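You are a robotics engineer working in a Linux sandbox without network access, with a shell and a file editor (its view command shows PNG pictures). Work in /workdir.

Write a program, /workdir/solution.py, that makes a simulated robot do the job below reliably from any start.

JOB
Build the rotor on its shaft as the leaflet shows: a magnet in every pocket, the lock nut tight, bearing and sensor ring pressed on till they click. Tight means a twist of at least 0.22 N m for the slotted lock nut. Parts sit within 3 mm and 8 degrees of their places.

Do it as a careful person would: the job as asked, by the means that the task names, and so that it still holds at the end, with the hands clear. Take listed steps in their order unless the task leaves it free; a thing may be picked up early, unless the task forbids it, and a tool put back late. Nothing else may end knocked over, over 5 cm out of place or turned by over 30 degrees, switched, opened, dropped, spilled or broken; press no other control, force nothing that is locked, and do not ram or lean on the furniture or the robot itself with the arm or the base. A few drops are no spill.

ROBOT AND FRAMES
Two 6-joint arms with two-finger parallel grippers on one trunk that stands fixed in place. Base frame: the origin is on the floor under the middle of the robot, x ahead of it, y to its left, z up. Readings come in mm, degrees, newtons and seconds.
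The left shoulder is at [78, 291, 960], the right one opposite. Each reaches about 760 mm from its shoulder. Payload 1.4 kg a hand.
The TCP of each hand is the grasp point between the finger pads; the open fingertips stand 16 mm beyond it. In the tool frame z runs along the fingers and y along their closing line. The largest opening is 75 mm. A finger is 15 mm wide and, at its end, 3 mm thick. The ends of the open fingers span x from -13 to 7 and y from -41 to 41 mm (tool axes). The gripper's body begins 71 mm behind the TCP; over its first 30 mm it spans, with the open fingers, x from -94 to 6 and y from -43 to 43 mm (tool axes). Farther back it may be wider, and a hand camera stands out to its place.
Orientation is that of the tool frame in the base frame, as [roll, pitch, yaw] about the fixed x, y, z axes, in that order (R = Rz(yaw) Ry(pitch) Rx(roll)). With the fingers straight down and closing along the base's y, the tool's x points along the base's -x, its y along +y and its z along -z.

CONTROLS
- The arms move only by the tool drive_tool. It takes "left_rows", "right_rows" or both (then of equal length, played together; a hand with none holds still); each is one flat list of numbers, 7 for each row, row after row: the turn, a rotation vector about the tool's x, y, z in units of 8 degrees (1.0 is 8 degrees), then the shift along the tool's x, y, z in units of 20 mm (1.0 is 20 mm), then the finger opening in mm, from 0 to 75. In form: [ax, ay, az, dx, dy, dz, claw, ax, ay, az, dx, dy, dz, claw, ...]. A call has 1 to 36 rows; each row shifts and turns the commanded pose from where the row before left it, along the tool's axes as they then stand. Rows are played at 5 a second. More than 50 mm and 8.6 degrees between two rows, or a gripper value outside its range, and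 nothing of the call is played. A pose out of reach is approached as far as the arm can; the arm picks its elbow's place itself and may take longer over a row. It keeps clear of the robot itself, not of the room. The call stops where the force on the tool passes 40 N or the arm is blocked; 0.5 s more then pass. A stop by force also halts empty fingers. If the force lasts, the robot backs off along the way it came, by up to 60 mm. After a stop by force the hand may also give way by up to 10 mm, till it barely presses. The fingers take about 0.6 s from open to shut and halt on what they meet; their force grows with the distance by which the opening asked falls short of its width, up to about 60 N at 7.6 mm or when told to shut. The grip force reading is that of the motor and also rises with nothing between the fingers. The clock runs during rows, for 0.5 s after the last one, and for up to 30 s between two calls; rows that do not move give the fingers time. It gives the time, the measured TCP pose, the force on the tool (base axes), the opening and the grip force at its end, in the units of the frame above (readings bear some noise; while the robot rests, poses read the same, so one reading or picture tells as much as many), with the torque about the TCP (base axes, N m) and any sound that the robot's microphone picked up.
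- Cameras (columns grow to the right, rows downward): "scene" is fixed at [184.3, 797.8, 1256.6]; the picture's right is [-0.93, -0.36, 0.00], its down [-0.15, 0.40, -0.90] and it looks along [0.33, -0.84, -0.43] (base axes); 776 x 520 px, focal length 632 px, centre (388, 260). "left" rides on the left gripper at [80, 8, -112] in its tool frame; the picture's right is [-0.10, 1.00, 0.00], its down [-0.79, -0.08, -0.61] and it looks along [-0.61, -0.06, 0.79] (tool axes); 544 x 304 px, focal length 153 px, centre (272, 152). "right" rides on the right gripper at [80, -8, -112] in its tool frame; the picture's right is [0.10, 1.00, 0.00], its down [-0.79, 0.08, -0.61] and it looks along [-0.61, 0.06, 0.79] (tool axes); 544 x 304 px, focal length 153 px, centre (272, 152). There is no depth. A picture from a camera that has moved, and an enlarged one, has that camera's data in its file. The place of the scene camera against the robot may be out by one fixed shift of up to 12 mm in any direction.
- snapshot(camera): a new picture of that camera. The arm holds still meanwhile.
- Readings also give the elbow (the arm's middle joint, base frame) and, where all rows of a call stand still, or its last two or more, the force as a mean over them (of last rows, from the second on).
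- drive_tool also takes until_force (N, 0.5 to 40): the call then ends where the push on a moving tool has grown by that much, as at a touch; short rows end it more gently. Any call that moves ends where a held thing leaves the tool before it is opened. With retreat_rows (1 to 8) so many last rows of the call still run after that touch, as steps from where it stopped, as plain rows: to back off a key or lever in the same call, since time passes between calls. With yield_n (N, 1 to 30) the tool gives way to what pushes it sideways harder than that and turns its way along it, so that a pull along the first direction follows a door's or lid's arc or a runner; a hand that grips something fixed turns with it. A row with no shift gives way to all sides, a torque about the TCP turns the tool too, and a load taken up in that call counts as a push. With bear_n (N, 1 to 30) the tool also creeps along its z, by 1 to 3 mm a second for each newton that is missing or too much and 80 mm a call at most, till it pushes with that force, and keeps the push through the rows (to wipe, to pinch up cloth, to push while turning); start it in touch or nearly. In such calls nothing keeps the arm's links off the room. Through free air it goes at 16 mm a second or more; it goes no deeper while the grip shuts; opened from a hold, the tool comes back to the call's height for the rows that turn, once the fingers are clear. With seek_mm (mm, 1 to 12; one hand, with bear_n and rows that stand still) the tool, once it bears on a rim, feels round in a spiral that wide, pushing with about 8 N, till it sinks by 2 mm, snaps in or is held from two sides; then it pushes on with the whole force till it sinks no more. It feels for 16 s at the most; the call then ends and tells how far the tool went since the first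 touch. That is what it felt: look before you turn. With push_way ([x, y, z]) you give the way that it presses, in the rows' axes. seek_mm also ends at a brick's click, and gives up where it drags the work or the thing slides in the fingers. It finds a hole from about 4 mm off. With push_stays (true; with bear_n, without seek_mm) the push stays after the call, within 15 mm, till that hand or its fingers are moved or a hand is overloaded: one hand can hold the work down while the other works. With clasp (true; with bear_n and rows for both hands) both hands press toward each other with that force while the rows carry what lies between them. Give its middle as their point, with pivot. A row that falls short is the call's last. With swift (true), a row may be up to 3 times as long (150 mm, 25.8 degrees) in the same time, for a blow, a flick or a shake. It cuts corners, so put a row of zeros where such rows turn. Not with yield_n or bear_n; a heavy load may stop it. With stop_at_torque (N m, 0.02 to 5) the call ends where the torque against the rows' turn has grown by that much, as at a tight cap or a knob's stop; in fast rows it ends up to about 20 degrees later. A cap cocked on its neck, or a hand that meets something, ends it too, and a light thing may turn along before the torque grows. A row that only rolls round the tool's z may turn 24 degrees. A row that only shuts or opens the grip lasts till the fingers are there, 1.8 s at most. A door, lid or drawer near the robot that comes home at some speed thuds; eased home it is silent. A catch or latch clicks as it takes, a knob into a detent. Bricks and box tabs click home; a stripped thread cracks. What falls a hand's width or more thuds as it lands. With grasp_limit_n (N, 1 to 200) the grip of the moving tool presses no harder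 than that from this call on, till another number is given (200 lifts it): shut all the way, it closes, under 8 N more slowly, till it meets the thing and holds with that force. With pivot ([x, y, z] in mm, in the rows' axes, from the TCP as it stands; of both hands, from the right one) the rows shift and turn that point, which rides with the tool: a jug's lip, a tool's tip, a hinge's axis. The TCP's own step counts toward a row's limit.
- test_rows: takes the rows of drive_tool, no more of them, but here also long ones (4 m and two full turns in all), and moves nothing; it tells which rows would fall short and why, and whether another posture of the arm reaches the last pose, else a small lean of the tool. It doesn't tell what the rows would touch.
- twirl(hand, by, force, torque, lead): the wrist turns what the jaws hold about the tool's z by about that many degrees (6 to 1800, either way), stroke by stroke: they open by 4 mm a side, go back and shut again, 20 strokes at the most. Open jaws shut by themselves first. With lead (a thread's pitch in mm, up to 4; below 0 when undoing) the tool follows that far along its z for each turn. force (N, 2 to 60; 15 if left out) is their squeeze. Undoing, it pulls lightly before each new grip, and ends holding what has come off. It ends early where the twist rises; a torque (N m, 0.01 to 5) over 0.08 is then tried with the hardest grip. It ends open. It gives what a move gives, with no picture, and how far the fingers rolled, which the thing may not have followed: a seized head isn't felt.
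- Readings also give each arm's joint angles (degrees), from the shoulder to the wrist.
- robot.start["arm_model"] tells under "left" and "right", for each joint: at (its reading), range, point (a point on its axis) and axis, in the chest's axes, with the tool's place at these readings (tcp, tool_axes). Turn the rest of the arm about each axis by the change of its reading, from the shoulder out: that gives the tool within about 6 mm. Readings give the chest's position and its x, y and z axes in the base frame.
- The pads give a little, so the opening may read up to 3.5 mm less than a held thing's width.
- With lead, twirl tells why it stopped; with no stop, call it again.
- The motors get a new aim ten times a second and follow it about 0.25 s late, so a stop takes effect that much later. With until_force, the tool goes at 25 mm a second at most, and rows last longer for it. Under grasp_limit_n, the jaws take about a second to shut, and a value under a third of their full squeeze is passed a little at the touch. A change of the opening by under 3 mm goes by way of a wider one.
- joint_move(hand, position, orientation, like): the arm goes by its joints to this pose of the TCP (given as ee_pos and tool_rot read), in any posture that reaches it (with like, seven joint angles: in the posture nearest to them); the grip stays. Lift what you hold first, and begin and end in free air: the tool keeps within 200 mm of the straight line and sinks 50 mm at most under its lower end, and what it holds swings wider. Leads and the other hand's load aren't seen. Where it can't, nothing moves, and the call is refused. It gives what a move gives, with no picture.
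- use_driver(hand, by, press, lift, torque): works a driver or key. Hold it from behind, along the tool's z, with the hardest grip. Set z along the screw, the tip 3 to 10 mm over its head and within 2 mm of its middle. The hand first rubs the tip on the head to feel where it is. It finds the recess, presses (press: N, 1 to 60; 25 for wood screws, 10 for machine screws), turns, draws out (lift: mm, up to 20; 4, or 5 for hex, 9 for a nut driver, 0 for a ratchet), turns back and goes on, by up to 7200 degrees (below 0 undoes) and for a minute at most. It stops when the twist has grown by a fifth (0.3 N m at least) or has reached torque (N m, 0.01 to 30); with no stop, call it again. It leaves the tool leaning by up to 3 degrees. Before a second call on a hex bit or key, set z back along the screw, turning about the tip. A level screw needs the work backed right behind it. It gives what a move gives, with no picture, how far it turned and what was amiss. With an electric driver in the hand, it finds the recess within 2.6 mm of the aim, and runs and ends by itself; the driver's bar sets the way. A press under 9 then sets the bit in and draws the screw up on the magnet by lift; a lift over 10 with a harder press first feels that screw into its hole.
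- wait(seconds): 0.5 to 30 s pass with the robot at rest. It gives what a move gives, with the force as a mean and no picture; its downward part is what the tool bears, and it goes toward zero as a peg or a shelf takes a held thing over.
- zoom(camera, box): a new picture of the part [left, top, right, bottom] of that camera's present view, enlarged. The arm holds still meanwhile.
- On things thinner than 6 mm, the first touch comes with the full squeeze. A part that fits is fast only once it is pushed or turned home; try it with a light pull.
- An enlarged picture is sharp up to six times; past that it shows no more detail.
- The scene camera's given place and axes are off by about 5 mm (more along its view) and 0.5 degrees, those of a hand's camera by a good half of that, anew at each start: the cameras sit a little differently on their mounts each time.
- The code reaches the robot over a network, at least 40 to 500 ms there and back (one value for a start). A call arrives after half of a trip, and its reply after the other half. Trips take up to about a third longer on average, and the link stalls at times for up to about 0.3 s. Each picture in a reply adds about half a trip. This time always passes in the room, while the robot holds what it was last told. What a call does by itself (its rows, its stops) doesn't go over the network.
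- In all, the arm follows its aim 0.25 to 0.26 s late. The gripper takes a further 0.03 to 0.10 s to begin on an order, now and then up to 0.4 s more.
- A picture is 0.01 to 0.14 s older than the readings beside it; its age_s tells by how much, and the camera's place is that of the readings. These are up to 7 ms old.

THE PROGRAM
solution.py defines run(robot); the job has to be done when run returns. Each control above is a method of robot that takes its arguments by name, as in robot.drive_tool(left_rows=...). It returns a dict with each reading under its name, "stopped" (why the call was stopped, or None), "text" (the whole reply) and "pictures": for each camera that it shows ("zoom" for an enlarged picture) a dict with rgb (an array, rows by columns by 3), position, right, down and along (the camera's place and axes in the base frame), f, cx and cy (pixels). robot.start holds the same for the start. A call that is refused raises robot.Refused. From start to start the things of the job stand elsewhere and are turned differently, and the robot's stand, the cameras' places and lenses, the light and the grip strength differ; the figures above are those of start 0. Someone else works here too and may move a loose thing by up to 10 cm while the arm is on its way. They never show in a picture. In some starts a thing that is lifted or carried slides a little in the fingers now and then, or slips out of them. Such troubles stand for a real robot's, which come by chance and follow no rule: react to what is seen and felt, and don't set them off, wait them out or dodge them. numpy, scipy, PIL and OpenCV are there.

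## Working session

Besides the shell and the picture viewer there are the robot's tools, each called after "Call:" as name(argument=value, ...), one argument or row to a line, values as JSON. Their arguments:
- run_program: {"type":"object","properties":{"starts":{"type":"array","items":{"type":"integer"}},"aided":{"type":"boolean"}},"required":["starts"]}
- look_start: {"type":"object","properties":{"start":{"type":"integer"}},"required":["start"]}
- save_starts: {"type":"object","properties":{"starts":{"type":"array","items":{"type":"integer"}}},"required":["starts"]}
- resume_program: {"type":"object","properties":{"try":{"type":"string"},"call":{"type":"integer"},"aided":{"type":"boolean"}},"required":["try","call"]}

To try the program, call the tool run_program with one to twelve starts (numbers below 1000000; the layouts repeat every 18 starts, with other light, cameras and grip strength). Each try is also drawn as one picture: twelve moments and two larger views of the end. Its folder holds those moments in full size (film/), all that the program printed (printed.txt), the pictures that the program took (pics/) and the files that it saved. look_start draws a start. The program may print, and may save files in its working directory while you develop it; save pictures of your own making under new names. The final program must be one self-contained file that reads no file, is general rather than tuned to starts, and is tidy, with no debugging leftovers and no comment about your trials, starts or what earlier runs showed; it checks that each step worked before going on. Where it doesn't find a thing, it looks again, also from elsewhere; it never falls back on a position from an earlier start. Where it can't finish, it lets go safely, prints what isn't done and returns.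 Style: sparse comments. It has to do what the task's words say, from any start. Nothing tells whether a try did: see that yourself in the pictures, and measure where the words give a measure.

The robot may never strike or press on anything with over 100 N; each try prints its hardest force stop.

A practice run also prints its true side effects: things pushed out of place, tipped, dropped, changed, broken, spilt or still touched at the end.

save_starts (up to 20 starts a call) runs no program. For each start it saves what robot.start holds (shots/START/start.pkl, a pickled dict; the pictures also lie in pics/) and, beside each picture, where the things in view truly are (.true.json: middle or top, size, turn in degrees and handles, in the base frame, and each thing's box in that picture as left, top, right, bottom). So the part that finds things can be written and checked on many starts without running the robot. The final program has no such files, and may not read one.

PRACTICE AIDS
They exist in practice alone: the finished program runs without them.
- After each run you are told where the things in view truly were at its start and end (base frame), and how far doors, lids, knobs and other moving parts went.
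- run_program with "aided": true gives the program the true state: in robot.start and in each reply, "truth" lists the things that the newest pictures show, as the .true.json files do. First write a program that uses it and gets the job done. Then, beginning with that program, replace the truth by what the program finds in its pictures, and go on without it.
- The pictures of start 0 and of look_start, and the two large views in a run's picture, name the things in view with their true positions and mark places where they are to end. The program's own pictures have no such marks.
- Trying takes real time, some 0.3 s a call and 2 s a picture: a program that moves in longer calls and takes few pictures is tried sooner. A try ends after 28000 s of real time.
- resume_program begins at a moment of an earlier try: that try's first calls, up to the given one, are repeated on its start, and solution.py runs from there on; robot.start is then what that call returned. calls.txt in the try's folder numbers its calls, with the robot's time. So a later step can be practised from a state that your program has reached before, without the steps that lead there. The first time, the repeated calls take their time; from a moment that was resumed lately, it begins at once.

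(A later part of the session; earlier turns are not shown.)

```bash
cd /workdir; cat src/c_vision.py src/d_survey.py src/e_arm.py
```

```text
# ---------------------------------------------------------------- vision

class View:
    """A picture with its camera's pose and the things known to block it."""

    def __init__(self, picture, camera=None):
        self.rgb = np.asarray(picture["rgb"], np.float32)
        self.f, self.centre = float(picture["f"]), np.array([picture["cx"], picture["cy"]], float)
        if camera is None:
            camera = frame(picture["position"], np.array([picture[k] for k in ("right", "down", "along")]).T)
        self.camera = camera
        self.size = np.array(self.rgb.shape[1::-1])
        self.blockers = []
        self._responses = None

    def project(self, P):
        X = apply(inv(self.camera), P)
        return X[..., :2] / np.maximum(X[..., 2:], 1e-3) * self.f + self.centre

    def inside(self, uv, border=3):
        return ((uv > border) & (uv < self.size - border)).all(-1)

    def sample(self, image, uv):
        grid = (np.atleast_3d(uv) if uv.ndim == 3 else uv[None]).astype(np.float32) - 0.5
        out = cv2.remap(image, grid[..., 0], grid[..., 1], cv2.INTER_LINEAR, borderMode=cv2.BORDER_REPLICATE)
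        return out if uv.ndim == 3 else out[0]

    def blocked(self, P, blockers, grow=0.8):
        hidden = np.zeros(len(P), bool)
        for shape, M in blockers:
            back = inv(M)
            hidden |= shape.hides(apply(back, self.camera[:3, 3]), apply(back, P), grow)
        return hidden

    def responses(self):
        """How strongly each pixel looks like an edge, for eight directions."""
        if self._responses is None:
            soft = cv2.GaussianBlur(self.rgb, (0, 0), 1.0)
            gx, gy = cv2.Sobel(soft, -1, 1, 0) / 8, cv2.Sobel(soft, -1, 0, 1) / 8
            xx, xy, yy = (gx * gx).sum(2), (gx * gy).sum(2), (gy * gy).sum(2)
            power = xx + yy + 1e-6
            strength = power / (power + (1.0 + 0.03 * soft.mean(2)) ** 2)
            maps = []
            for a in np.arange(8) * math.pi / 8:
                c, s = math.cos(a), math.sin(a)
                maps.append(strength * ((xx * c * c + 2 * xy * c * s + yy * s * s) / power) ** 5)
            maps = np.array(maps, np.float32)
            self._responses = [cv2.GaussianBlur(m, (0, 0), 1.3) for m in maps - 0.5 * maps.mean(0)]
        return self._responses

    def trace(self, shape, M, blockers=()):
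        """The shape's visible edge samples: points, pixels, normals, shades and Jacobians."""
        K = inv(self.camera) @ M
        E = shape.edges(inv(K)[:3, 3])
        X, D = apply(K, E[:, :3]), E[:, 3:6] @ K[:3, :3].T
        depth = np.maximum(X[:, 2:], 1e-3)
        uv = X[:, :2] / depth * self.f + self.centre
        along = D[:, :2] - X[:, :2] / depth * D[:, 2:]
        length = norm(along, axis=1)
        keep = self.inside(uv) & (X[:, 2] > 10) & (length > 0.2)
        keep[keep] = ~self.blocked(apply(M, E[keep, :3]), list(self.blockers) + list(blockers))
        E, X, uv, along = E[keep], X[keep], uv[keep], along[keep] / length[keep, None]
        n = np.c_[-along[:, 1], along[:, 0]]
        a = (np.c_[n, -(n * X[:, :2]).sum(1) / X[:, 2]] * self.f / X[:, 2:]) @ K[:3, :3]
        return uv, n, E[:, 6], np.c_[a, np.radians(np.cross(E[:, :3], a))]

    def nearest_edges(self, uv, n, shade, reach):
        """Offset along each normal to the likeliest edge, and a weight for it."""
        s = np.arange(-reach - 1.5, reach + 1.6, 0.5)
        spots = uv[:, None] + s[None, :, None] * n[:, None]
        t = np.c_[n[:, 1], -n[:, 0]][:, None] * 1.3
        profile = sum(self.sample(self.rgb, spots + k * t) for k in (-1, 0, 1)) / 3
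        step = profile[:, 4:] - profile[:, :-4]
        g = norm(step, axis=2)
        a, b, c = g[:, :-2], g[:, 1:-1], g[:, 2:]
        valid = (b >= a) & (b >= c) & (step[:, 1:-1].sum(2) * shade[:, None] >= 0)
        s = s[3:-3]
        i = np.argmax(valid * np.sqrt(b) * np.exp(-0.7 * (s / reach) ** 2), 1)
        k = np.arange(len(uv))
        a, b, c = a[k, i], b[k, i], c[k, i]
        offset = s[i] + np.clip((a - c) / (2 * (a - 2 * b + c) - 1e-6), -1, 1) * 0.5
        floor = 4.0 + 0.06 * profile.mean((1, 2))
        return offset, valid[k, i] * b * b / (b * b + floor * floor)


class Fit:
    def __init__(self, pose, info, score, count):
        self.pose, self.info, self.score, self.count = pose, info, score, count


def prior_info(sigma):
    sigma = np.asarray(sigma, float)
    return np.diag(sigma ** -2.0) if sigma.ndim == 1 else inv(sigma)


def refine(views, shape, start, prior, sigma, blockers=(), reaches=(5, 3, 2, 2)):
    """Pulls the shape's edges onto those of the pictures, held near the prior pose."""
    M, held = start, prior_info(sigma)
    info, score, count = np.zeros((6, 6)), 0.0, 0
    for reach in reaches:
        rows = []
        for view in views:
            uv, n, shade, J = view.trace(shape, M, blockers)
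            if len(uv):
                rows.append(np.c_[J, np.array(view.nearest_edges(uv, n, shade, reach)).T])
        if sum(map(len, rows)) < 12:
            return Fit(start, np.zeros((6, 6)), 0.0, 0)
        rows = np.vstack(rows)
        J, offset, weight = rows[:, :6], rows[:, 6], rows[:, 7]
        away, x = untwist(inv(prior) @ M), np.zeros(6)
        trust = min(1.0, 60 / len(J)) / (0.12 * reach) ** 2
        for scale in (0.6, 0.4, 0.3, 0.2, 0.2):
            w = trust * weight / (1 + ((offset - J @ x) / (scale * reach)) ** 2)
            info = J.T @ (J * w[:, None])
            x = np.linalg.solve(info + held, J.T @ (w * offset) - held @ away)
        M = M @ twist(x)
        score, count = float((weight * np.exp(-(offset - J @ x) ** 2)).mean()), len(J)
    return Fit(M, info, score, count)


def best_shift(view, shape, M, span, blockers):
    """Slides the shape across the line of sight, by up to span mm, to where its edges match best."""
    uv, n, _, _ = view.trace(shape, M, blockers)
    if len(uv) < 12:
        return -1.0, M
    pick = np.linspace(0, len(uv) - 1, min(len(uv), 160)).astype(int)
    depth = np.clip(apply(inv(view.camera), apply(M, [0, 0, getattr(shape, "height", 0)]))[2], 30, None)
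    r = int(np.clip(span * view.f / depth, 2, 110))
    maps = view.responses()
    total = np.zeros((2 * r + 1, 2 * r + 1), np.float32)
    bins = np.round(np.arctan2(n[pick, 1], n[pick, 0]) * 8 / math.pi).astype(int) % 8
    for (u, v), k in zip(uv[pick].astype(int), bins):
        patch = maps[k][max(v - r, 0):v + r + 1, max(u - r, 0):u + r + 1]
        top, left = max(r - v, 0), max(r - u, 0)
        total[top:top + patch.shape[0], left:left + patch.shape[1]] += patch
    axis = np.linspace(-1, 1, 2 * r + 1) ** 2
    total *= 1 - 0.08 * (axis[:, None] + axis)
    v, u = np.unravel_index(total.argmax(), total.shape)
    shift = view.camera[:3, :2] @ [u - r, v - r] * depth / view.f
    return total.max() / len(pick), frame(shift) @ M


def locate(view, shape, prior, sigma, span, variants=None, blockers=(), keep=3):
    """Searches round the prior pose (and variants of it, in its own axes) and refines the best."""
    variants = [np.eye(4)] if variants is None else variants
    rough = sorted(((*best_shift(view, shape, prior @ V, span, blockers), i) for i, V in enumerate(variants)),
                   key=lambda r: -r[0])[:keep]
    fits = [refine([view], shape, M, prior @ variants[i], sigma, blockers, (7, 5, 3, 2, 2)) for _, M, i in rough]
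    _, M, i = rough[0]
    fits.append(refine([view], shape, M, prior @ variants[i], sigma, blockers, (14, 10, 7, 5, 3, 2, 2)))
    return max(fits, key=lambda f: f.score)


def turns(period, step):
    return [upright(0, 0, 0, a) for a in np.arange(-period / 2, period / 2, step)] if period else None


# ---------------------------------------------------------------- finding things on the table

TINTS = {"table": (0, 0), "gold": (0.44, -0.40), "orange": (0.45, -0.16), "blue": (0.17, 0.42),
         "cream": (0.32, -0.11), "white": (0.32, -0.04), "steel": (0.24, 0.07)}
LOOKS = {"fixture": (["orange"], 30, 52, 14), "tray": (["cream", "white"], 0, 40, 11), "disc": (["gold"], 13, 27, 8),
         "stack": (["steel", "white"], 0, 27, 26), "ring": (["blue"], 6, 15, 10),
         "nut": (["steel", "white"], 8, 14, 11), "bearing": (["steel", "white"], 7, 15, 10)}
CELL = 2.0
GRID = np.stack(np.meshgrid(np.arange(200, 860, CELL), np.arange(-700, 700, CELL), indexing="ij"), -1)
LEAFLET_HALF, LEAFLET_SLOPE = 211.0, np.array([0.5, 0.0, 0.866])


def tint_map(view):
    """For each pixel the index of its tint, judged against the table's colour."""
    logs = np.log(cv2.GaussianBlur(view.rgb, (0, 0), 0.7) + 8)
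    chroma = np.dstack([logs[..., 0] - logs[..., 1], logs[..., 2] - logs[..., 1]])
    green = chroma[(chroma[..., 0] < -0.1) & (abs(chroma[..., 1] - 0.07) < 0.22)]
    if len(green) < 200:
        return np.full(chroma.shape[:2], -1, np.float32)
    chroma = chroma - np.median(green, 0)
    tints = np.argmin([norm(chroma - tint, axis=2) for tint in TINTS.values()], 0).astype(np.float32)
    light, bare = logs.mean(2), tinted(tints, ["table"])
    around = cv2.blur(light * bare, (41, 41)) / (cv2.blur(bare, (41, 41)) + 1e-6)
    tints[(bare > 0) & (light < around - 0.45)] = list(TINTS).index("steel")
    return tints


def tinted(tints, names):
    return np.isin(tints, [list(TINTS).index(n) for n in names]).astype(np.float32)


def annulus_mean(plan, inner, outer):
    k = np.arange(-int(outer / CELL), int(outer / CELL) + 1) * CELL
    r = np.hypot(*np.meshgrid(k, k))
    kernel = ((r >= inner) & (r <= outer)).astype(np.float32)
    return cv2.filter2D(plan, -1, kernel / kernel.sum(), borderType=cv2.BORDER_CONSTANT)


def candidates(view, tints, kind, most=4):
    """Places on the table where the colours suit this kind of thing, likeliest first."""
    names, inner, outer, height = LOOKS[kind]
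    uv = view.project(np.dstack([GRID, np.full(GRID.shape[:2], TABLE + height)]))
    seen = view.inside(uv, 1)
    own, bare = (view.sample(tinted(tints, n), uv) * seen for n in (names, ["table"]))
    reach = 84 if kind == "tray" else outer + 6
    score = annulus_mean(own, inner, outer) * (0.15 + 0.85 * annulus_mean(bare, reach, reach + 10))
    places = []
    while len(places) < most and score.max() > 0.27:
        spot = GRID[np.unravel_index(score.argmax(), score.shape)]
        places.append(spot)
        score[norm(GRID - spot, axis=2) < 1.8 * outer + 10] = 0
    return places


def find_leaflet(views):
    """The pose of the leaflet's foot line, x pointing backwards, and how well it fits."""
    def face(s, t):
        return LEAFLET_SLOPE * t + [0, s, 0]

    across, heights = np.linspace(-1, 1, 12) * (LEAFLET_HALF - 8), (10, 35, 60, 85, 110)
    white = [face(s, 7) for s in across] + [face(k * (LEAFLET_HALF - 6), t) for k in (-1, 1) for t in heights]
    bare = [(-7, s, 0) for s in across] + [face(k * (LEAFLET_HALF + 7), t) for k in (-1, 1) for t in heights]
    probes, sign = np.array(white + bare), np.repeat([1, -1], len(white))
    best, best_score = np.array([700.0, 0.0, 0.0]), 0.0
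    for blur, ranges in ((2.5, (np.arange(-160, 161, 10), np.arange(-450, 451, 15), np.arange(-48, 49, 4))),
                         (1.0, (np.arange(-12, 13, 2), np.arange(-18, 19, 3), np.arange(-4, 4.1, 0.5)))):
        masks = [cv2.GaussianBlur(tinted(t, ["white", "cream"]) - tinted(t, ["table"]), (0, 0), blur) for _, t in views]
        spots = np.array([(best[0] + x, best[1] + y, TABLE) for x in ranges[0] for y in ranges[1]])
        results = []
        for yaw in best[2] + ranges[2]:
            P = spots[:, None] + probes @ rot_z(yaw).T
            score = np.zeros(len(spots))
            for (view, _), mask in zip(views, masks):
                uv = view.project(P)
                score += (view.sample(mask, uv) * view.inside(uv) * sign).mean(1) / len(views)
            results.append((score.max(), *spots[score.argmax(), :2], yaw))
        best_score, *best = max(results)
    return upright(best[0], best[1], TABLE, best[2]), best_score


class Leaflet:
    face = Hull([LEAFLET_SLOPE * t + [x, s * LEAFLET_HALF, 0] for t, x in ((0, 0), (305, 0), (0, 190)) for s in (-1, 1)])

    def hides(self, eye, P, grow):
        return self.face.hides(eye, P, grow)


# ---------------------------------------------------------------- one arm

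PLAY = np.array([0.18, 0.0, 0.0, 0.06, 0.16, 0.18])
FRICTION_LAG = np.array([0.35, 1.25, 1.1, 0.9, 0.8, 0.85])
STIFFNESS = np.array([1.4, 1.4, 1.4, 0.175, 0.175, 0.175])  # N m per degree
USUAL_SAG = np.array([0.0, 0.0, 0.2, 0.4, 0.35, 0.0])  # degrees per N m
PARK = np.array([0.0, -12.0, 100.0, 75.0, 0.0, 0.0])


def jacobian(side, q):
    """Shift (mm) and turn (degrees) of the tool, in base axes, for one degree of each joint."""
    shoulder, elbow, knuckle, wrist, M = links(side, q)
    swing = rot_z(q[0])
    axes = np.array([UP, swing[:, 1], swing[:, 1], swing[:, 1],
                     swing @ rot_y(q[1] + q[2] + q[3] - 180)[:, 0], -M[:3, 2]])
    pivots = np.array([SHOULDER[side], shoulder, elbow, knuckle, wrist, wrist])
    return np.vstack([np.radians(np.cross(axes, M[:3, 3] - pivots)).T, axes.T])


def torques(side, q, force):
    """Joint torques (N m) from a force at the TCP."""
    return np.degrees(jacobian(side, q)[:3].T @ force) / 1000


def own_weight(side, q):
    """Rough joint torques (N m) from the arm's own weight."""
    shoulder, elbow, knuckle, wrist, M = links(side, q)
    out, across = rot_z(q[0])[:, 0], rot_z(q[0])[:, 1]
    hand = apply(M, [-40, 0, -100])
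    masses = [((shoulder + elbow) / 2, 1.0), ((elbow + knuckle) / 2, 1.0), ((knuckle + wrist) / 2, 0.5), (hand, 0.8)]
    pitch = [sum(m * (c - p) @ out for c, m in masses[i:]) for i, p in enumerate((shoulder, elbow, knuckle))]
    roll = -0.8 * ((hand - wrist) @ across) * math.cos(math.radians(q[1] + q[2] + q[3] - 180))
    return np.array([0, *pitch, roll, 0]) * 9.81e-3


class Arm:
    """Tracks what was commanded, where the links truly are, and how friction makes them trail."""

    def __init__(self, robot, side):
        self.robot, self.side = robot, side
        self.errors = np.zeros(18)
        self.mount = MOUNT[side]
        self.lag = {1: FRICTION_LAG.copy(), -1: FRICTION_LAG.copy()}
        self.play, self.way = np.zeros(6), np.ones(6)
        self.opening, self.weight = 75.0, 0.0
        self.held, self.grip = None, None
        self.q, self.other = None, None
        self.read(robot.start)
        self.aim = self.q.copy()

    def read(self, reply):
        R = Rotation.from_euler("xyz", reply[self.side + "_tool_rot"], degrees=True).as_matrix()
        q = inverse(self.side, frame(reply[self.side + "_ee_pos"], R))
        if q is not None:
            if self.q is not None:
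                self.play = np.clip(self.play + q - self.q, -PLAY, PLAY)
            self.q = q
        self.width = reply[self.side + "_gripper_width"]
        self.reply = reply
        return reply

    @property
    def joints(self):
        return self.q - self.play

    def bend(self, q, errors):
        return errors[:6] + (USUAL_SAG + errors[6:12]) * own_weight(self.side, q)

    def pose_at(self, q, errors=None):
        errors = self.errors if errors is None else errors
        return forward(self.side, q + self.bend(q, errors)) @ twist(errors[12:])

    @property
    def pose(self):
        return self.pose_at(self.joints)

    @property
    def facing(self):
        """The held part's foot in the tool's axes, with its x along the hand's heading."""
        return self.grip @ upright(0, 0, 0, math.degrees(math.atan2(-self.grip[1, 0], self.grip[1, 1])))

    def solve(self, M):
        true = inverse(self.side, M @ inv(twist(self.errors[12:])))
        if true is None:
            return None
        return true - self.bend(true - self.bend(true, self.errors), self.errors)

    def blockers(self):
        """The hand and the links, as they hide things from another camera."""
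        joints = links(self.side, self.joints + self.bend(self.joints, self.errors))[:4]
        shapes = [(HandShape(self.width, 4), self.pose)]
        for a, b in itertools.pairwise(joints):
            R = Rotation.align_vectors([b - a], [UP])[0].as_matrix()
            shapes.append((Cylinder(48, -35, norm(b - a) + 35), frame(a, R)))
        return shapes

    def sag(self, q):
        return torques(self.side, q, -UP * self.weight) / STIFFNESS

    def send(self, aims, openings=None, **options):
        """Commands these joint angles, one row each."""
        openings = [self.opening] * len(aims) if openings is None else openings
        rows, last = [], self.aim
        for aim, opening in zip(aims, openings):
            aim = np.clip(aim, Q_MIN - [0, 0, 8, 0, 0, 0], Q_MAX)
            step = untwist(inv(forward(self.side, last)) @ forward(self.side, aim))
            n = max(1, math.ceil(norm(step[:3]) / 47), math.ceil(norm(step[3:]) / 8.2))
            for a, b in itertools.pairwise(np.linspace(last, aim, n + 1)):
                step = untwist(inv(forward(self.side, a)) @ forward(self.side, b))
                rows.append([*(step[3:] / 8), *(step[:3] / 20), opening])
            last = aim
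        self.aim, self.opening = last, openings[-1]
        for i in range(0, len(rows), 36):
            flat = [float(x) for row in rows[i:i + 36] for x in row]
            reply = self.read(self.robot.drive_tool(**{self.side + "_rows": flat}, **options))
            stopped = reply["stopped"] or "out of reach" in reply["text"]
            if stopped:
                self.other.read(reply)
                for arm in (self, self.other):
                    arm.aim = arm.q - arm.sag(arm.q)
            if self.held and (self.width < 0.8 or "left the tool" in reply["text"]):
                raise Dropped(f"a {self.held.kind} slipped out of the {self.side} hand")
            if stopped:
                return False
        return True

    def drag(self, q):
        """The shoulder's friction grows with its load."""
        return np.array([1, 0.24 + 0.12 * abs(own_weight(self.side, q)[1]), 1, 1, 1, 1])

    def rest(self):
        """The command under which friction holds the arm where it is, with no push."""
        return self.q + (self.lag[1] - self.lag[-1]) / 2 * self.drag(self.q) - self.sag(self.q)

    def lead(self, path, moving=True):
        """Commands that make the links follow a path of joint angles in spite of friction and play."""
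        aims, last = [], self.joints
        slack = self.aim - self.q + self.sag(self.q)
        way, stirred = self.way.copy(), np.zeros(6, bool)
        for q in path:
            go = (abs(q - last) > 0.02) & moving
            way, last, stirred = np.where(go, np.sign(q - last), way), np.where(go, q, last), stirred | go
            lag = np.where(way > 0, self.lag[1], self.lag[-1]) * self.drag(q)
            lag = np.where(abs(q - self.joints) < 0.5, np.maximum(lag, way * slack), lag)
            aims.append(np.where(stirred, q + way * (PLAY + lag) - self.sag(q), self.rest()))
        self.way = way
        return aims

    def follow(self, path, speed=40.0, moving=True, learn=True, **options):
        """Moves through these joint angles, easing in and out; speed is in mm per row."""
        path = np.vstack([self.joints, path])
        poses = [forward(self.side, q) for q in path]
        steps = [untwist(inv(a) @ b) for a, b in itertools.pairwise(poses)]
        marks = np.cumsum([0] + [max(norm(s[:3]) / speed, norm(s[3:]) / 7.5, 1e-6) for s in steps])
        n = math.ceil(1.4 * marks[-1]) + 1
        t = np.arange(1, n + 1) / n
        t = (0.2 * t + 0.8 * t * t * (3 - 2 * t)) * marks[-1]
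        before = self.q
        aims = self.lead(np.array([np.interp(t, marks, column) for column in path.T]).T, moving)
        done = self.send(aims + aims[-1:] * 2, **options)
        if done and learn:
            trail = (self.aim - self.q + self.sag(self.q)) * self.way / self.drag(self.q)
            for j in np.flatnonzero((self.q - before) * self.way > 0.25):
                lag = self.lag[self.way[j]]
                lag[j] += 0.3 * np.clip(trail[j] - lag[j], -0.5, 0.5)
        return done

    def line(self, goal):
        """Joint angles along the straight way from here to this pose."""
        start = self.pose
        step = untwist(inv(start) @ goal)
        n = max(1, math.ceil(norm(step[:3]) / 6), math.ceil(norm(step[3:]) / 4))
        path = [self.solve(between(start, goal, k / n)) for k in range(1, n + 1)]
        if min(map(margin, path)) < 0:
            raise Trouble("a pose is out of reach")
        return path

    def move(self, goal, speed=15.0, **options):
        return self.follow(self.line(goal), speed, **options)

    def step_for(self, point, shift, turn=0.0, moving=(1, 3, 4, 5)):
        """The change of the joints that shifts a point on the tool; the elbow and the swing are left alone."""
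        J = jacobian(self.side, self.joints)
        J[:3] += np.radians(np.cross(J[3:].T, self.pose[:3, :3] @ point)).T
        weight = np.array([1, 1, 1 if 1 in moving else 0.1, 0.03, 0.03, 0.5])
        step = np.zeros(6)
        step[list(moving)] = np.linalg.lstsq(J[:, moving] * weight[:, None], np.r_[shift, 0, 0, turn] * weight, None)[0]
        return step

    def drift(self, point):
        """How a point on the tool moves as the shoulder alone lowers it by 1 mm."""
        way = np.cross(rot_z(self.q[0])[:, 1], apply(self.pose, point) - links(self.side, self.q)[0])
        return way / -way[2], math.degrees(1 / -way[2])

    def lower(self, point, by):
        shoulder = np.eye(6)[1]
        self.follow([self.joints + shoulder * self.drift(point)[1] * by], 3, shoulder > 0, learn=False)

    def trim(self, point, miss, turn=0.0):
        """A small correction of a point on the tool: by the wrist, and by the shoulder for the height."""
        step = self.step_for(point, miss, turn, (1, 3, 4, 5) if abs(miss[2]) > 1 else (3, 4, 5))
        return self.follow([self.joints + step], moving=abs(step) > [0, 0, 0, 0.025, 0.035, 0.15], learn=False)

    def jump(self, q):
        """Goes to these joint angles by an absolute command, after which the command is known again."""
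        M = forward(self.side, q)
        angles = Rotation.from_matrix(M[:3, :3]).as_euler("xyz", degrees=True)
        self.robot.joint_move(hand=self.side, position=M[:3, 3].tolist(), orientation=angles.tolist())
        self.aim = np.array(q, float)
        self.read(self.robot.wait(seconds=0.8))

    def fingers(self, opening, limit=None):
        options = {} if limit is None else {"grasp_limit_n": limit}
        self.send([self.aim] * 3, [float(opening)] * 3, **options)
```

```bash
cd /workdir; cat src/f_job.py
```

```text
# ---------------------------------------------------------------- the bench

NEEDED = {"tray": 2, "stack": 2, "disc": 2, "bearing": 1, "ring": 1, "nut": 1}
LEAST_SCORE = {"ring": 0.5, "tray": 0.8}
FLAT = [20, 20, 2, 0.7, 0.7, 20]


class Part:
    def __init__(self, kind, pose):
        self.kind, self.pose = kind, pose
        self.shape = FIXTURE if kind == "fixture" else SHAPES[kind]
        self.built = kind == "fixture"
        self.tray, self.slot = None, None
        self.empty = list(range(6)) if kind == "stack" else []

    @property
    def spot(self):
        return self.pose[:2, 3]

    def outer_points(self):
        return apply(self.pose, self.shape.cloud()[::7])


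def levelled(M, z=TABLE):
    return upright(M[0, 3], M[1, 3], z, yaw_of(M))


def zoom_box(view, points, most=6.0):
    uv = view.project(points)
    low, high = uv.min(0), uv.max(0)
    half = view.size / 2 * np.clip(((high - low) / view.size).max(), 1 / most, 1)
    middle = np.clip((low + high) / 2, half, view.size - half)
    return [float(x) for x in (*(middle - half), *(middle + half))]


def padded(points, pad):
    return np.vstack([points + pad * d for d in np.vstack([np.eye(3), -np.eye(3)])])


class Bench:
    """What stands where, and the two arms that work on it."""

    def __init__(self, robot):
        self.robot = robot
        self.arms = {side: Arm(robot, side) for side in SHOULDER}
        self.arms["left"].other, self.arms["right"].other = self.arms["right"], self.arms["left"]
        self.lens = {name: View(picture) for name, picture in robot.start["pictures"].items()}
        u, _, vt = np.linalg.svd(self.lens["scene"].camera[:3, :3])
        self.lens["scene"].camera[:3, :3] = u @ vt
        self.parts, self.fixture, self.leaflet = [], None, None

    def all(self, kind, built=False):
        return [p for p in self.parts if p.kind == kind and p.built == built]

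    def standing(self):
        held = [arm.held for arm in self.arms.values()]
        return [p for p in self.parts if p not in held]

    # ---- looking

    def look(self, camera, points=None, most=6.0):
        """A picture from this camera, enlarged on the given points."""
        lens, arm = self.lens[camera], self.arms.get(camera)
        if arm:
            lens.camera = arm.pose @ arm.mount
        if points is None:
            picture = self.robot.snapshot(camera=camera)["pictures"][camera]
        else:
            picture = self.robot.zoom(camera=camera, box=zoom_box(lens, points, most))["pictures"]["zoom"]
        view = View(picture, lens.camera.copy())
        if arm:
            view.blockers.append((HandShape(arm.width), arm.pose))
        for other in self.arms.values():
            if other is not arm:
                view.blockers += other.blockers()
        if self.leaflet is not None:
            view.blockers.append((Leaflet(), self.leaflet))
        return view

    def blockers(self, *but):
        return [(p.shape, p.pose) for p in self.parts if p not in but]

    def identify(self, camera, kind, spot):
        """Takes a close look at a place, and gives the part if one of this kind lies there."""
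        part = Part(kind, upright(*spot, TABLE))
        view = self.look(camera, padded(part.outer_points(), 25), 4)
        sigma = [25, 25, 3 if self.leaflet is not None else 10, 1, 1, 10]
        fit = locate(view, part.shape, part.pose, sigma, 16, turns(part.shape.symmetry, 6), self.blockers(), 6)
        part.pose = fit.pose
        whole = len(part.shape.edges(apply(inv(fit.pose), view.camera[:3, 3])))
        if fit.score < LEAST_SCORE.get(kind, 0.62) or fit.count < (0.85 if kind == "tray" else 0.6) * whole:
            return None
        if kind == "nut" and locate(view, SHAPES["bearing"], fit.pose, sigma, 4).score > fit.score:
            return None
        others = [p for p in self.standing() if p.kind != "magnet"]
        return None if any(norm(p.spot - part.spot) < p.shape.radius + 8 for p in others) else part

    def search(self, camera, kinds):
        """Adds those missing parts of these kinds that this camera shows."""
        view = self.look(camera)
        tints = tint_map(view)
        for kind in kinds:
            for spot in candidates(view, tints, kind, 5):
                if sum(p.kind == kind for p in self.parts) >= NEEDED.get(kind, 1):
                    break
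                if view.blocked(np.array([[*spot, TABLE + LOOKS[kind][3]]]), view.blockers + self.blockers()).any():
                    continue
                if any(norm(p.spot - spot) < 25 for p in self.parts if p.kind != "magnet"):
                    continue
                part = self.identify(camera, kind, spot)
                if part:
                    part.pose = part.pose if kind == "fixture" else levelled(part.pose)
                    self.parts.append(part)
        return view, tints

    def missing(self):
        return [kind for kind, n in NEEDED.items() if sum(p.kind == kind for p in self.parts) < n]

    def viewpoints(self):
        """Moves the arms from one lookout to the next, giving the camera that has a new view."""
        yield "scene"
        for x, y, z, yaw in ((330, 200, 1010, -25), (330, 380, 1010, 20), (480, 200, 960, 0), (430, 60, 990, -10),
                             (470, 380, 940, -45)):
            for side, sign in (("left", 1), ("right", -1)):
                arm = self.arms[side]
                q = arm.solve(frame((x, y * sign, z), leaning(yaw * sign, 0 if x < 400 else 15)))
                if margin(q) > 2 and not arm.held:
                    self.travel(arm, q, 0)
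                    yield side
            yield "scene"

    def survey(self):
        for arm in self.arms.values():
            arm.jump(self.park_joints(arm))
        for camera in self.viewpoints():
            self.search(camera, ["fixture"])
            if self.parts:
                break
        else:
            raise Trouble("the fixture was not found")
        self.fixture = self.parts[0]
        views = self.calibrate()
        views.append(self.look("scene"))
        self.leaflet, _ = find_leaflet([(view, tint_map(view)) for view in views])
        for camera in self.viewpoints():
            self.search(camera, self.missing())
            if not self.missing():
                break
        else:
            raise Trouble("not found: " + ", ".join(self.missing()))
        for tray in self.all("tray"):
            for slot in TRAY_SLOTS:
                magnet = Part("magnet", tray.pose @ slot)
                magnet.tray, magnet.slot = tray, slot
                self.parts.append(magnet)

    # ---- calibration

    def calibrate_mount(self, arm):
        """Finds the camera's place on the hand from the sight of the open fingers."""
        hand = HandShape(arm.width)
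        view = self.look(arm.side, padded(apply(arm.pose, [(0, -50, 16), (0, 50, 16), (0, 0, -35)]), 8), 3)
        view.blockers = []
        fit = locate(view, hand, arm.pose, [5, 5, 5, 0.4, 0.4, 0.4], 12)
        if fit.score > 0.7:
            arm.mount = inv(fit.pose) @ view.camera
        return fit.score > 0.7

    def lookouts(self, arm):
        centre = self.fixture.pose[:3, 3]
        out = bearing_from(arm.side, centre)
        for turn, lean, z, near in ((0, 0, 990, 230), (50, 15, 950, 90), (75, 25, 960, 70), (0, 40, 935, 70),
                                    (-70, 25, 960, 70), (-35, 10, 945, 110), (15, 5, 900, 180)):
            for back in range(near, 300, 15):
                p = centre - rot_z(out + turn / 2)[:, 0] * back
                q = arm.solve(frame((p[0], p[1], z), leaning(out + turn, lean)))
                if margin(q) > 3:
                    yield q
                    break

    def calibrate(self):
        """Fits each arm's joint errors, and the fixture's pose, to views of the fixture."""
        sightings, close_views, wide_views = [], [], []
        first = self.fixture.pose[:3, 3].copy()
        self.fixture.pose = levelled(self.fixture.pose)
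        tilts = [twist([0, 0, 0, a, b, 0]) for a in (-4, -2, 0, 2, 4) for b in (-4, -2, 0, 2, 4)]
        for arm in self.arms.values():
            arm.fingers(75)
            calibrated = False
            for k, q in enumerate(list(self.lookouts(arm))):
                self.travel(arm, q)
                calibrated = calibrated or self.calibrate_mount(arm)
                if k == 0:
                    wide_views.append((arm, arm.joints, self.look(arm.side)))
                pad = 50 if k < 2 else 20
                view = self.look(arm.side, padded(self.fixture.outer_points(), pad), 3)
                fit = locate(view, FIXTURE, self.fixture.pose, [20, 20, 20, 4, 4, 10], pad + 10, turns(90, 6))
                fit = locate(view, FIXTURE, fit.pose, [20, 20, 20, 4, 4, 10], 8, tilts, keep=4)
                if fit.score > 0.65 and calibrated:
                    sightings.append((arm, arm.joints, inv(arm.pose) @ fit.pose))
                    close_views.append((view, fit.pose))
                    self.adjust(sightings, first[:2])
            if sum(s[0] is arm for s in sightings) < 3:
                raise Trouble(f"the {arm.side} camera gets no clear view of the fixture")
        self.fixture.pose = self.fixture.pose @ upright(0, 0, 0, self.key_turn(close_views))
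        self.park(arm)
        view = self.look("scene", padded(self.fixture.outer_points(), 30), 4)
        fit = locate(view, FIXTURE, self.fixture.pose, [12, 12, 12, 0.5, 0.5, 0.5], 25)
        if fit.score > 0.65 and fit.count > 150:
            self.lens["scene"].camera[:3, 3] += (self.fixture.pose - fit.pose)[:3, 3]
        for arm, q, view in wide_views:
            view.camera = arm.pose_at(q) @ arm.mount
        return [view for _, _, view in wide_views]

    def adjust(self, sightings, rough_spot):
        spread = np.repeat([2.5, 0.15, 0.7, 0.25], [6, 6, 3, 3])
        arms = list(self.arms.values())

        def misfit(x):
            errors = dict(zip(arms, x[3:].reshape(2, 18)))
            rows = [(x[:2] - rough_spot) / 15] + [e / spread for e in errors.values()]
            for arm, q, seen in sightings:
                d = untwist(inv(upright(x[0], x[1], TABLE, x[2])) @ arm.pose_at(q, errors[arm]) @ seen)
                d[5] = wrap(d[5], 90)
                rows.append(d / [0.6, 0.6, 0.5, 0.15, 0.15, 0.2])
            return np.concatenate(rows)

        start = np.r_[self.fixture.spot, yaw_of(self.fixture.pose), arms[0].errors, arms[1].errors]
        x = least_squares(misfit, start, loss="soft_l1", max_nfev=15).x
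        self.fixture.pose = upright(x[0], x[1], TABLE, x[2])
        arms[0].errors, arms[1].errors = x[3:].reshape(2, 18)

    def key_turn(self, close_views):
        """Which of the four gaps between the bolts the shaft's black key faces."""
        darkness = {turn: [0.4] for turn in (0, 90, 180, 270)}
        key = np.array([(10.2, 0, z) for z in range(60, 106, 5)])
        for view, seen in close_views:
            base = apply(seen, circle(33, 14)[:, :3])
            light = np.median(view.sample(view.rgb, view.project(base)))
            for turn, marks in darkness.items():
                M = seen @ upright(0, 0, 0, turn - 90 * round(wrap(yaw_of(seen) - yaw_of(self.fixture.pose)) / 90))
                P = apply(M, key)
                P = P[~view.blocked(P, view.blockers + [(Cylinder(8.7, 38, 116), M)], 0.6)]
                if len(P) > 3:
                    marks.append(np.mean(view.sample(view.rgb, view.project(P)).mean(1) < 0.4 * light))
        return max(darkness, key=lambda turn: np.mean(darkness[turn]))

    # ---- getting about

    def obstacles(self, *but):
        clouds = [apply(p.pose, p.shape.cloud()) for p in self.standing() if p not in but]
        if self.leaflet is not None:
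            rim = [LEAFLET_SLOPE * t + [0, s * LEAFLET_HALF, 0] for s in (-1, 1) for t in range(0, 306, 8)]
            clouds.append(apply(self.leaflet, rim))
        return np.vstack(clouds) if clouds else np.zeros((0, 3))

    def clearance(self, M, width, cloud, load=None):
        """Room between the hand at this pose and the things; the hand's body counts as 5 mm larger."""
        hand = HandShape(width)
        P = apply(inv(M), cloud)
        P = P[(abs(P - [0, 0, -85]) < [130, 90, 145]).all(1)]
        room = [25.0, room_to_stand(M)]
        if len(P):
            room += [hull.distance(P - shift).min() for hull, shift in hand.pieces]
            room += [hull.distance(P).min() - 5 for hull, _ in hand.body]
        corners = apply(M, hand.corners())
        room.append(corners[-32:, 2].min() - TABLE - 2)
        if load is not None:
            carried = apply(M, load)
            corners = np.vstack([corners, carried])
            if len(P):
                room.append(norm(P[:, None] - load[None], axis=2).min() - 5)
        if self.leaflet is not None:
            room.append(Leaflet.face.distance(apply(inv(self.leaflet), corners)).min() - 3)
        return min(room)

    def park_joints(self, arm):
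        return PARK + [35 if arm.side == "left" else -35, 0, 0, 0, 0, 0]

    def parked(self, arm):
        return abs(arm.joints - self.park_joints(arm)).max() < 6

    def park(self, arm):
        if not self.parked(arm):
            self.follow_route(arm, self.park_joints(arm))

    def travel(self, arm, goal, opening=None):
        """Takes the arm through free air to these joint angles, with the other one out of the way."""
        for other in self.arms.values():
            if other is not arm:
                self.park(other)
        if opening is not None:
            arm.opening = float(opening)
        self.follow_route(arm, goal)

    def follow_route(self, arm, goal):
        def lifted(q, z):
            p = arm.pose_at(q)[:3, 3] - SHOULDER[arm.side]
            return q - [0, max(0.0, math.degrees((z - SHOULDER[arm.side][2] - p[2]) / norm(p))), 0, 0, 0, 0]

        def drawn_in(q):
            return np.r_[q[0], PARK[1:4], q[4:]]

        start, cloud = arm.joints, self.obstacles()
        load = apply(arm.grip, arm.held.shape.cloud()[::23]) if arm.held else None
        width = max(arm.width, arm.opening)

        def room(q):
            M = arm.pose_at(q)
            return min(self.clearance(M, width, cloud, load), M[2, 3] - TABLE - 35)

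        routes = [[goal]] + [[lifted(start, z), lifted(goal, z), goal] for z in (860, 950, 1010)]
        routes += [[lifted(start, z), drawn_in(start), drawn_in(goal), lifted(goal, z), goal] for z in (950, 0)]
        ends, best = (room(start), room(goal)), None
        for route in routes:
            path = [q for a, b in itertools.pairwise([start] + route)
                    for q in np.linspace(a, b, int(abs((b - a) * [1, 1, 0.7, 0.5, 0.4, 0.3]).max() / 1.5) + 2)[1:]]
            places = np.array([forward(arm.side, q)[:3, 3] for q in [start] + path])
            gone = np.cumsum(norm(np.diff(places, axis=0), axis=1))
            wanted = np.minimum(20, np.minimum(ends[0] + 0.15 * gone, ends[1] + 0.15 * (gone[-1] - gone))) - 2
            spare = min(room(q) - w for q, w in zip(path, wanted))
            if best is None or spare > best[0]:
                best = spare, path
            if spare >= 0:
                break
        if not arm.follow(best[1]):
            arm.jump(lifted(arm.q, 960))
            raise Trouble(f"the {arm.side} arm was stopped on its way")
```

```bash
cd /workdir; cat src/g_pick.py src/h_build.py
```

```text
# ---------------------------------------------------------------- picking up and setting down

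# height and setback place the fingertips' corner on the part
Grip = collections.namedtuple("Grip", "width opening height setback squeeze weight")
Way = collections.namedtuple("Way", "cost arm lean grip heading")
Plan = collections.namedtuple("Plan", "cost pick put stage")

GRIPS = {"disc": Grip(58.0, 75, 1.8, 2.0, 40, 1.5), "stack": Grip(58.0, 75, 14.0, 2.0, 60, 3.6),
         "nut": Grip(30.0, 44, 3.2, 3.0, 60, 0.4), "bearing": Grip(32.0, 46, 2.5, 3.0, 60, 0.4),
         "ring": Grip(34.0, 48, 2.5, 3.0, 60, 0.1), "magnet": Grip(16.6, 27, 14.5, 1.2, 60, 0.1)}
FACE_GRIP = Grip(4.6, 16, 14.5, 4.0, 60, 0.1)
GRIP_ANGLES = {"disc": (10, 360), "stack": (10, 360), "magnet": (90, 180)}  # step and period
LEANS = range(5, 56, 5)
HOVER = 50.0
RELAY_COST = 14.0
FINGER_CORNER = np.array([FINGER_EDGE, 0, FINGER_TIP])


def hand_on(grip, lean):
    """The tool's pose on an upright part whose x is along the hand's heading."""
    R = leaning(0, lean)
    return frame([-grip.setback, 0, grip.height] - R @ FINGER_CORNER, R)


def facing(pose, way):
    return upright(*pose[:3, 3], way.heading)


def hand_at(pose, way):
    return facing(pose, way) @ hand_on(way.grip, way.lean)


def squared(grip):
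    """The grip once the pads have pressed the part's sides square to them."""
    up = grip[:3, 2] * [1, 0, 1] / norm(grip[[0, 2], 2])
    R = np.array([np.cross([0, 1, 0], up), [0, 1, 0], up]).T
    return frame(grip[:3, 3], R @ rot_z(90 * round(yaw_of(frame(R=R.T @ grip[:3, :3])) / 90)))


def paired(ways_out, ways_in, weight=2.0):
    """The cheapest pair of ways that hold the part alike, or None."""
    plans = [Plan(ways_out[k].cost + weight * ways_in[k].cost, ways_out[k], ways_in[k], None)
             for k in ways_out if k in ways_in]
    return min(plans, key=lambda p: p.cost, default=None)


class Picker(Bench):

    def strain(self, arm, M, heading, rise):
        """How awkward this tool pose is, up to rise mm above it; infinite if out of reach."""
        aside = wrap(heading - bearing_from(arm.side, M[:3, 3]))
        spare = -1 if abs(aside) > 115 else min(margin(arm.solve(raised(M, dz))) for dz in (0, rise))
        if spare < 3 or room_to_stand(M) < 3:
            return math.inf
        return (aside / 55) ** 2 + max(0.0, 10 - spare) ** 2 / 15

    def crowding(self, M, width, cloud, least):
        room = min(self.clearance(raised(M, dz), width, cloud) for dz in (0, 12, 30))
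        return math.inf if room < least else max(0.0, least + 7 - room) ** 2 / 12

    def ways(self, kind, pose, cloud, rise=HOVER, stance=None, known=None):
        """The best way to hold a part at this pose, for each arm, lean and angle between hand and part.

        stance(facing, grip) gives the part's pose, the fingers' opening and the least room, if not the usual ones.
        """
        step, period = GRIP_ANGLES.get(kind, (10, 10))
        best, known = {}, {} if known is None else known
        for angle, lean in itertools.product(range(0, 360, step), LEANS):
            grip = FACE_GRIP if kind == "magnet" and angle % 180 else GRIPS[kind]
            heading = yaw_of(pose) + angle
            name = grip, round(heading) % 360, lean
            if name not in known:
                at = upright(*pose[:3, 3], heading)
                at, width, least = stance(at, grip) if stance else (at, grip.opening, 1.0)
                M = at @ hand_on(grip, lean)
                costs = np.array([self.strain(arm, M, heading, rise) for arm in self.arms.values()])
                if costs.min() < math.inf:
                    costs += self.crowding(M, width, cloud, least) + (max(0, lean - 30) / 14) ** 2
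                known[name] = costs
            for arm, cost in zip(self.arms.values(), known[name]):
                key = arm, lean, angle % period
                if cost < (best[key].cost if key in best else math.inf):
                    best[key] = Way(cost, arm, lean, grip, heading)
        return best

    def ways_out(self, part):
        return self.ways(part.kind, part.pose, self.obstacles(part))

    def free_spots(self, part):
        """Clear places on the table, some within reach of both arms."""
        spots = np.array(list(itertools.product(range(330, 560, 15), range(-450, 451, 15))), float)
        room = cKDTree(self.obstacles(part)[:, :2]).query(spots)[0]
        wanted = 35 + GRIPS[part.kind].opening / 2
        anchors = [(400, y) for y in (0, 110, -110, 280, -280)]
        return [spots[np.argmin(norm(spots - a, axis=1) + 20 * (wanted - room).clip(0))] for a in anchors]

    def plan(self, part, ways_in):
        """How to hold the part for its goal: at once, or after setting it down elsewhere."""
        ways_out = self.ways_out(part)
        best = paired(ways_out, ways_in)
        if best and best.cost < RELAY_COST + 2 * min(way.cost for way in ways_in.values()):
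            return best
        cloud = self.obstacles(part)
        for spot in self.free_spots(part):
            known = {}
            for yaw in range(0, GRIP_ANGLES.get(part.kind, (10, 10))[1], 10):
                stage = upright(*spot, TABLE, yaw)
                ways = self.ways(part.kind, stage, cloud, known=known)
                first, second = paired(ways_out, ways, 1), paired(ways, ways_in)
                cost = first.cost + second.cost + RELAY_COST if first and second else math.inf
                if cost < (best.cost if best else math.inf):
                    best = Plan(cost, first.pick, first.put, stage)
        if best is None:
            raise Trouble(f"a {part.kind} lies where no hand can take it")
        return best

    def sight_tray(self, arm, tray, span):
        view = self.look(arm.side, padded(tray.outer_points(), span))
        sigma = [span, span, 3, 0.7, 0.7, span / 2]
        fit = locate(view, SLOTTED_TRAY, tray.pose, sigma, span, turns(12, 4) if span > 8 else None, self.blockers(tray))
        if fit.score < 0.6 or fit.count < 50:
            return False
        self.move_tray(tray, fit.pose)
        return True

    def move_tray(self, tray, pose):
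        tray.pose = pose
        for magnet in self.parts:
            if magnet.tray is tray:
                magnet.pose = pose @ magnet.slot

    def sight(self, arm, part, span=14.0):
        """Measures a part on the table from this hand."""
        if part.tray:
            return self.sight_tray(arm, part.tray, span)
        view = self.look(arm.side, padded(part.outer_points(), span + 4), 5)
        variants = turns(part.shape.symmetry, 6) if span > 8 else None
        fit = locate(view, part.shape, part.pose, [span, span, 1.5, 0.5, 0.5, 4], span, variants, self.blockers(part), 6)
        if fit.score < LEAST_SCORE.get(part.kind, 0.62) - 0.07 or fit.count < 40:
            return False
        part.pose = levelled(fit.pose, fit.pose[2, 3])
        return True

    def find_again(self, part, arm):
        """Searches for a part that is not where it was, first from where the hand is."""
        self.parts.remove(part)
        for camera in itertools.chain([arm.side], self.viewpoints()):
            self.search(camera, [part.kind])
            if part.kind not in self.missing():
                part.pose = self.parts.pop().pose
                break
        else:
            raise Trouble(f"a {part.kind} was not found again")
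        self.parts.append(part)

    def fetch(self, part, ways_in):
        """Gets a part into a hand so that it suits one of the ways to put it in; gives that way."""
        for _ in range(8):
            plan, planned = self.plan(part, ways_in), part.pose
            way, arm = plan.pick, plan.pick.arm
            note("PLAN", part.kind, plan.cost, arm.side, way.lean, way.grip.width, way.heading, plan.put.heading,
                 plan.stage is not None and plan.stage[:2, 3])
            self.travel(arm, arm.solve(raised(hand_at(planned, way), HOVER)), way.grip.opening)
            if not self.sight(arm, part):
                self.find_again(part, arm)
                continue
            turn = wrap(yaw_of(part.pose) - yaw_of(planned)) if part.kind in GRIP_ANGLES else 0
            if abs(turn) > 6 or norm(part.spot - planned[:2, 3]) > 10:
                continue
            if self.grab(part, way._replace(heading=way.heading + turn)):
                if plan.stage is None:
                    return plan.put
                self.set_down(plan.stage, plan.put)
        raise Trouble(f"a {part.kind} could not be picked up")

    def steer(self, arm, goal, point, within):
        """Brings the tool to the goal, judged at a point in the tool's axes, mostly with the wrist alone."""
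        for _ in range(4):
            miss = apply(goal, point) - apply(arm.pose, point)
            turn = rotvec(goal[:3, :3] @ arm.pose[:3, :3].T)
            if norm(miss[:2]) < within and abs(miss[2]) < max(within, 0.8) and norm(turn) < 2:
                return
            if norm(miss[:2]) > 4 or abs(miss[2]) > 4 or norm(turn) > 2:
                arm.move(goal, 8)
            else:
                arm.trim(point, miss, turn[2])

    def grab(self, part, way):
        """From above the part, closes the fingers on it and lifts it; tells whether it is held."""
        arm, grip = way.arm, way.grip
        arm.move(raised(hand_at(part.pose, way), part.shape.height - grip.height + 5))
        if not part.tray and not self.sight(arm, part, 6):
            return False
        goal = hand_at(part.pose, way)
        arm.move(raised(goal, 1.5), 8)
        self.steer(arm, goal, FINGER_CORNER, 1.2)
        arm.fingers(0, grip.squeeze)
        note("width", arm.width)
        if not max(0.8, grip.width - 5) < arm.width < grip.width + 1.5:
            arm.fingers(grip.opening)
            arm.move(raised(goal, HOVER))
            return False
        if part.tray and way.lean <= 35:
            self.sight(arm, part, 5)
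        arm.held, arm.grip, arm.weight = part, inv(arm.pose) @ part.pose, grip.weight
        if part.kind == "magnet":
            part.tray, arm.grip = None, squared(arm.grip)
        arm.grip[1, 3] = 0
        arm.move(raised(goal, 35))
        self.check_hold(arm, span=6)
        return True

    def check_hold(self, arm, view=None, span=2.5):
        """Measures how the held part sits in the fingers."""
        part = arm.held
        part.pose = arm.pose @ arm.grip
        view = view or self.look(arm.side, padded(part.outer_points(), 10), 5)
        if part.kind == "magnet":
            return self.check_slide(arm, view)
        sigma = [1, 1, span, 1.5, 1.5, 0.1 if part.kind == "disc" else 1.5]
        fit = locate(view, part.shape, part.pose, sigma, span, None, self.blockers(part))
        if fit.score < 0.5:
            return False
        part.pose, arm.grip = fit.pose, inv(arm.pose) @ fit.pose
        return True

    def check_slide(self, arm, view):
        """A magnet's mirror faces tell little more than how far it has slid along its length."""
        magnet = arm.held
        slides = [frame((0, 0, dz)) for dz in (0, -2, -4, -6, -8, 2)]
        fit = locate(view, magnet.shape, magnet.pose, [0.3, 0.3, 1.5, 0.3, 0.3, 0.3], 1, slides, self.blockers(magnet), 6)
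        slide = (inv(magnet.pose) @ fit.pose)[2, 3]
        if fit.score > 0.5 and abs(slide) > 1.5:
            arm.grip = arm.grip @ frame((0, 0, slide))
        return fit.score > 0.5

    def set_down(self, stage, way):
        arm = way.arm
        self.travel(arm, arm.solve(raised(facing(stage, way), 30) @ inv(arm.facing)))
        self.check_hold(arm, span=6)
        arm.move(raised(facing(stage, way), 3) @ inv(arm.facing), 8)
        for _ in range(3):
            height = (arm.pose @ arm.grip)[2, 3] - TABLE
            if height > -0.3:
                arm.lower(arm.grip[:3, 3], height + 1.5)
        part = self.let_go(arm, way.grip.opening)
        part.pose = levelled(part.pose)
        arm.move(raised(arm.pose, 35))

    def let_go(self, arm, opening):
        part, part.pose = arm.held, arm.pose @ arm.grip
        arm.held, arm.weight = None, 0.0
        arm.send([arm.rest()] * 5, [0.0] * 2 + [float(opening)] * 3)
        return part


# ---------------------------------------------------------------- discs and stacks

COLLAR = 51.0
KEY_TOP = 113.0
LEDGES = [SHAFT_TOP, 142.0, 131.0, 116.0, KEY_TOP]


def charged(ways, extra):
    return {key: way._replace(cost=way.cost + extra(way)) for key, way in ways.items()}


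class Builder(Picker):

    def built(self):
        return [p for p in self.parts if p.built]

    def top_stack(self):
        return max(self.all("stack", True), key=lambda p: p.pose[2, 3])

    def top(self):
        """Height above the table at which the next part will sit."""
        return COLLAR + sum(p.shape.height for p in self.built() if p.kind in ("disc", "stack"))

    def drop(self, way):
        """How far above its seat a part must be let go for the hand to clear the shaft's end."""
        room = 72 / math.cos(math.radians(way.lean)) + way.grip.height - 3
        return max(0.0, SHAFT_TOP - self.top() - room)

    def ways_onto_shaft(self, kind):
        seat = self.fixture.pose @ frame((0, 0, self.top()))
        ways = self.ways(kind, seat, self.obstacles(*self.built()), SHAFT_TOP + 16 - self.top())
        return charged(ways, lambda way: (min(0, way.lean - 25) / 20) ** 2 + (self.drop(way) / 17) ** 2)

    def see_shaft(self, arm):
        """The fixture's pose as this hand sees it now; a held part is measured in the same picture."""
        shape, top = FIXTURE, self.top()
        points = circle(48, 14, step=20)[:, :3]
        if top > KEY_TOP:
            body = Cylinder(29, COLLAR, top)
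            shape = Shape([FIXTURE.fixed, circle(29, top, step=2), circle(29, top - 8, step=2)],
                          FIXTURE.solids + [body], FIXTURE.round_solids + [body])
            points = np.vstack([circle(29, top - 14, step=15)[:, :3], [0, 0, SHAFT_TOP]])
        points = apply(self.fixture.pose, points)
        if arm.held:
            arm.held.pose = arm.pose @ arm.grip
            points = np.vstack([points, arm.held.outer_points()])
        view = self.look(arm.side, padded(points, 5))
        if arm.held:
            self.check_hold(arm, view, 6)
        covered = [p for p in self.built() if top > KEY_TOP and p.kind in ("disc", "stack", "magnet")]
        fit = locate(view, shape, self.fixture.pose, [3, 3, 2, 0.3, 0.3, 0.5], 6, None, self.blockers(self.fixture, *covered))
        return (fit.pose if fit.score > 0.5 else self.fixture.pose), view

    def add_keyed(self, kind):
        ways_in = self.ways_onto_shaft(kind)
        plans = {p: paired(self.ways_out(p), ways_in) for p in self.all(kind)}
        part = min(plans, key=lambda p: plans[p].cost if plans[p] else math.inf)
        way = self.fetch(part, ways_in)
        self.slide_on(way)

    def thread_on(self, arm):
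        """Works the held part down over the shaft's steps and onto the key; gives the fixture's pose for it."""
        foot, twists, pushes = arm.grip[:3, 3], itertools.cycle([-5, 5, -10, 10]), itertools.cycle([2.5, 4.5, 7.0])
        for _ in range(24):
            F, _ = self.see_shaft(arm)
            at = inv(F) @ arm.held.pose
            height, off = at[2, 3], at[:3, 3] * [1, 1, 0]
            note("at", untwist(at))
            if height < max(KEY_TOP - 4, self.top() + 1):
                return F @ upright(0, 0, 0, yaw_of(at))
            resting = min(abs(height - z) for z in LEDGES) < 1.0
            if height > SHAFT_TOP + 1 and (norm(off) > 3 or tilt_of(at) > 2):
                self.steer(arm, F @ frame((0, 0, SHAFT_TOP + 5)) @ inv(arm.grip), foot, 1.5)
            elif resting and height < KEY_TOP + 1:
                arm.move(F @ upright(0, 0, KEY_TOP - 7, next(twists)) @ inv(arm.grip), 2)
            elif resting:
                push = F[:3, :3] @ (-off * (1 + next(pushes) / max(norm(off), 0.3)) - 6 * UP)
                arm.follow([arm.joints + arm.step_for(foot, push)], 1.5, learn=False)
            else:
                below = next(z for z in (137, 123, 106) if z < height - 3)
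                arm.move(F @ frame((0, 0, below)) @ inv(arm.grip), 5)
        raise Trouble(f"a {arm.held.kind} does not go down the shaft")

    def slide_on(self, way):
        arm, part = way.arm, way.arm.held
        self.travel(arm, arm.solve(self.fixture.pose @ frame((0, 0, SHAFT_TOP + 16)) @ inv(arm.grip)))
        F = self.thread_on(arm)
        arm.move(F @ frame((0, 0, self.top() + self.drop(way))) @ inv(arm.grip), 8)
        self.let_go(arm, 75)
        part.pose, part.built = self.fixture.pose @ frame((0, 0, self.top())), True
        arm.move(raised(arm.pose, 25))
        view = self.look(arm.side, padded(part.outer_points(), 10))
        locate(view, part.shape, part.pose, [2, 2, 2, 0.4, 0.4, 2], 6, None, self.blockers(part))
```

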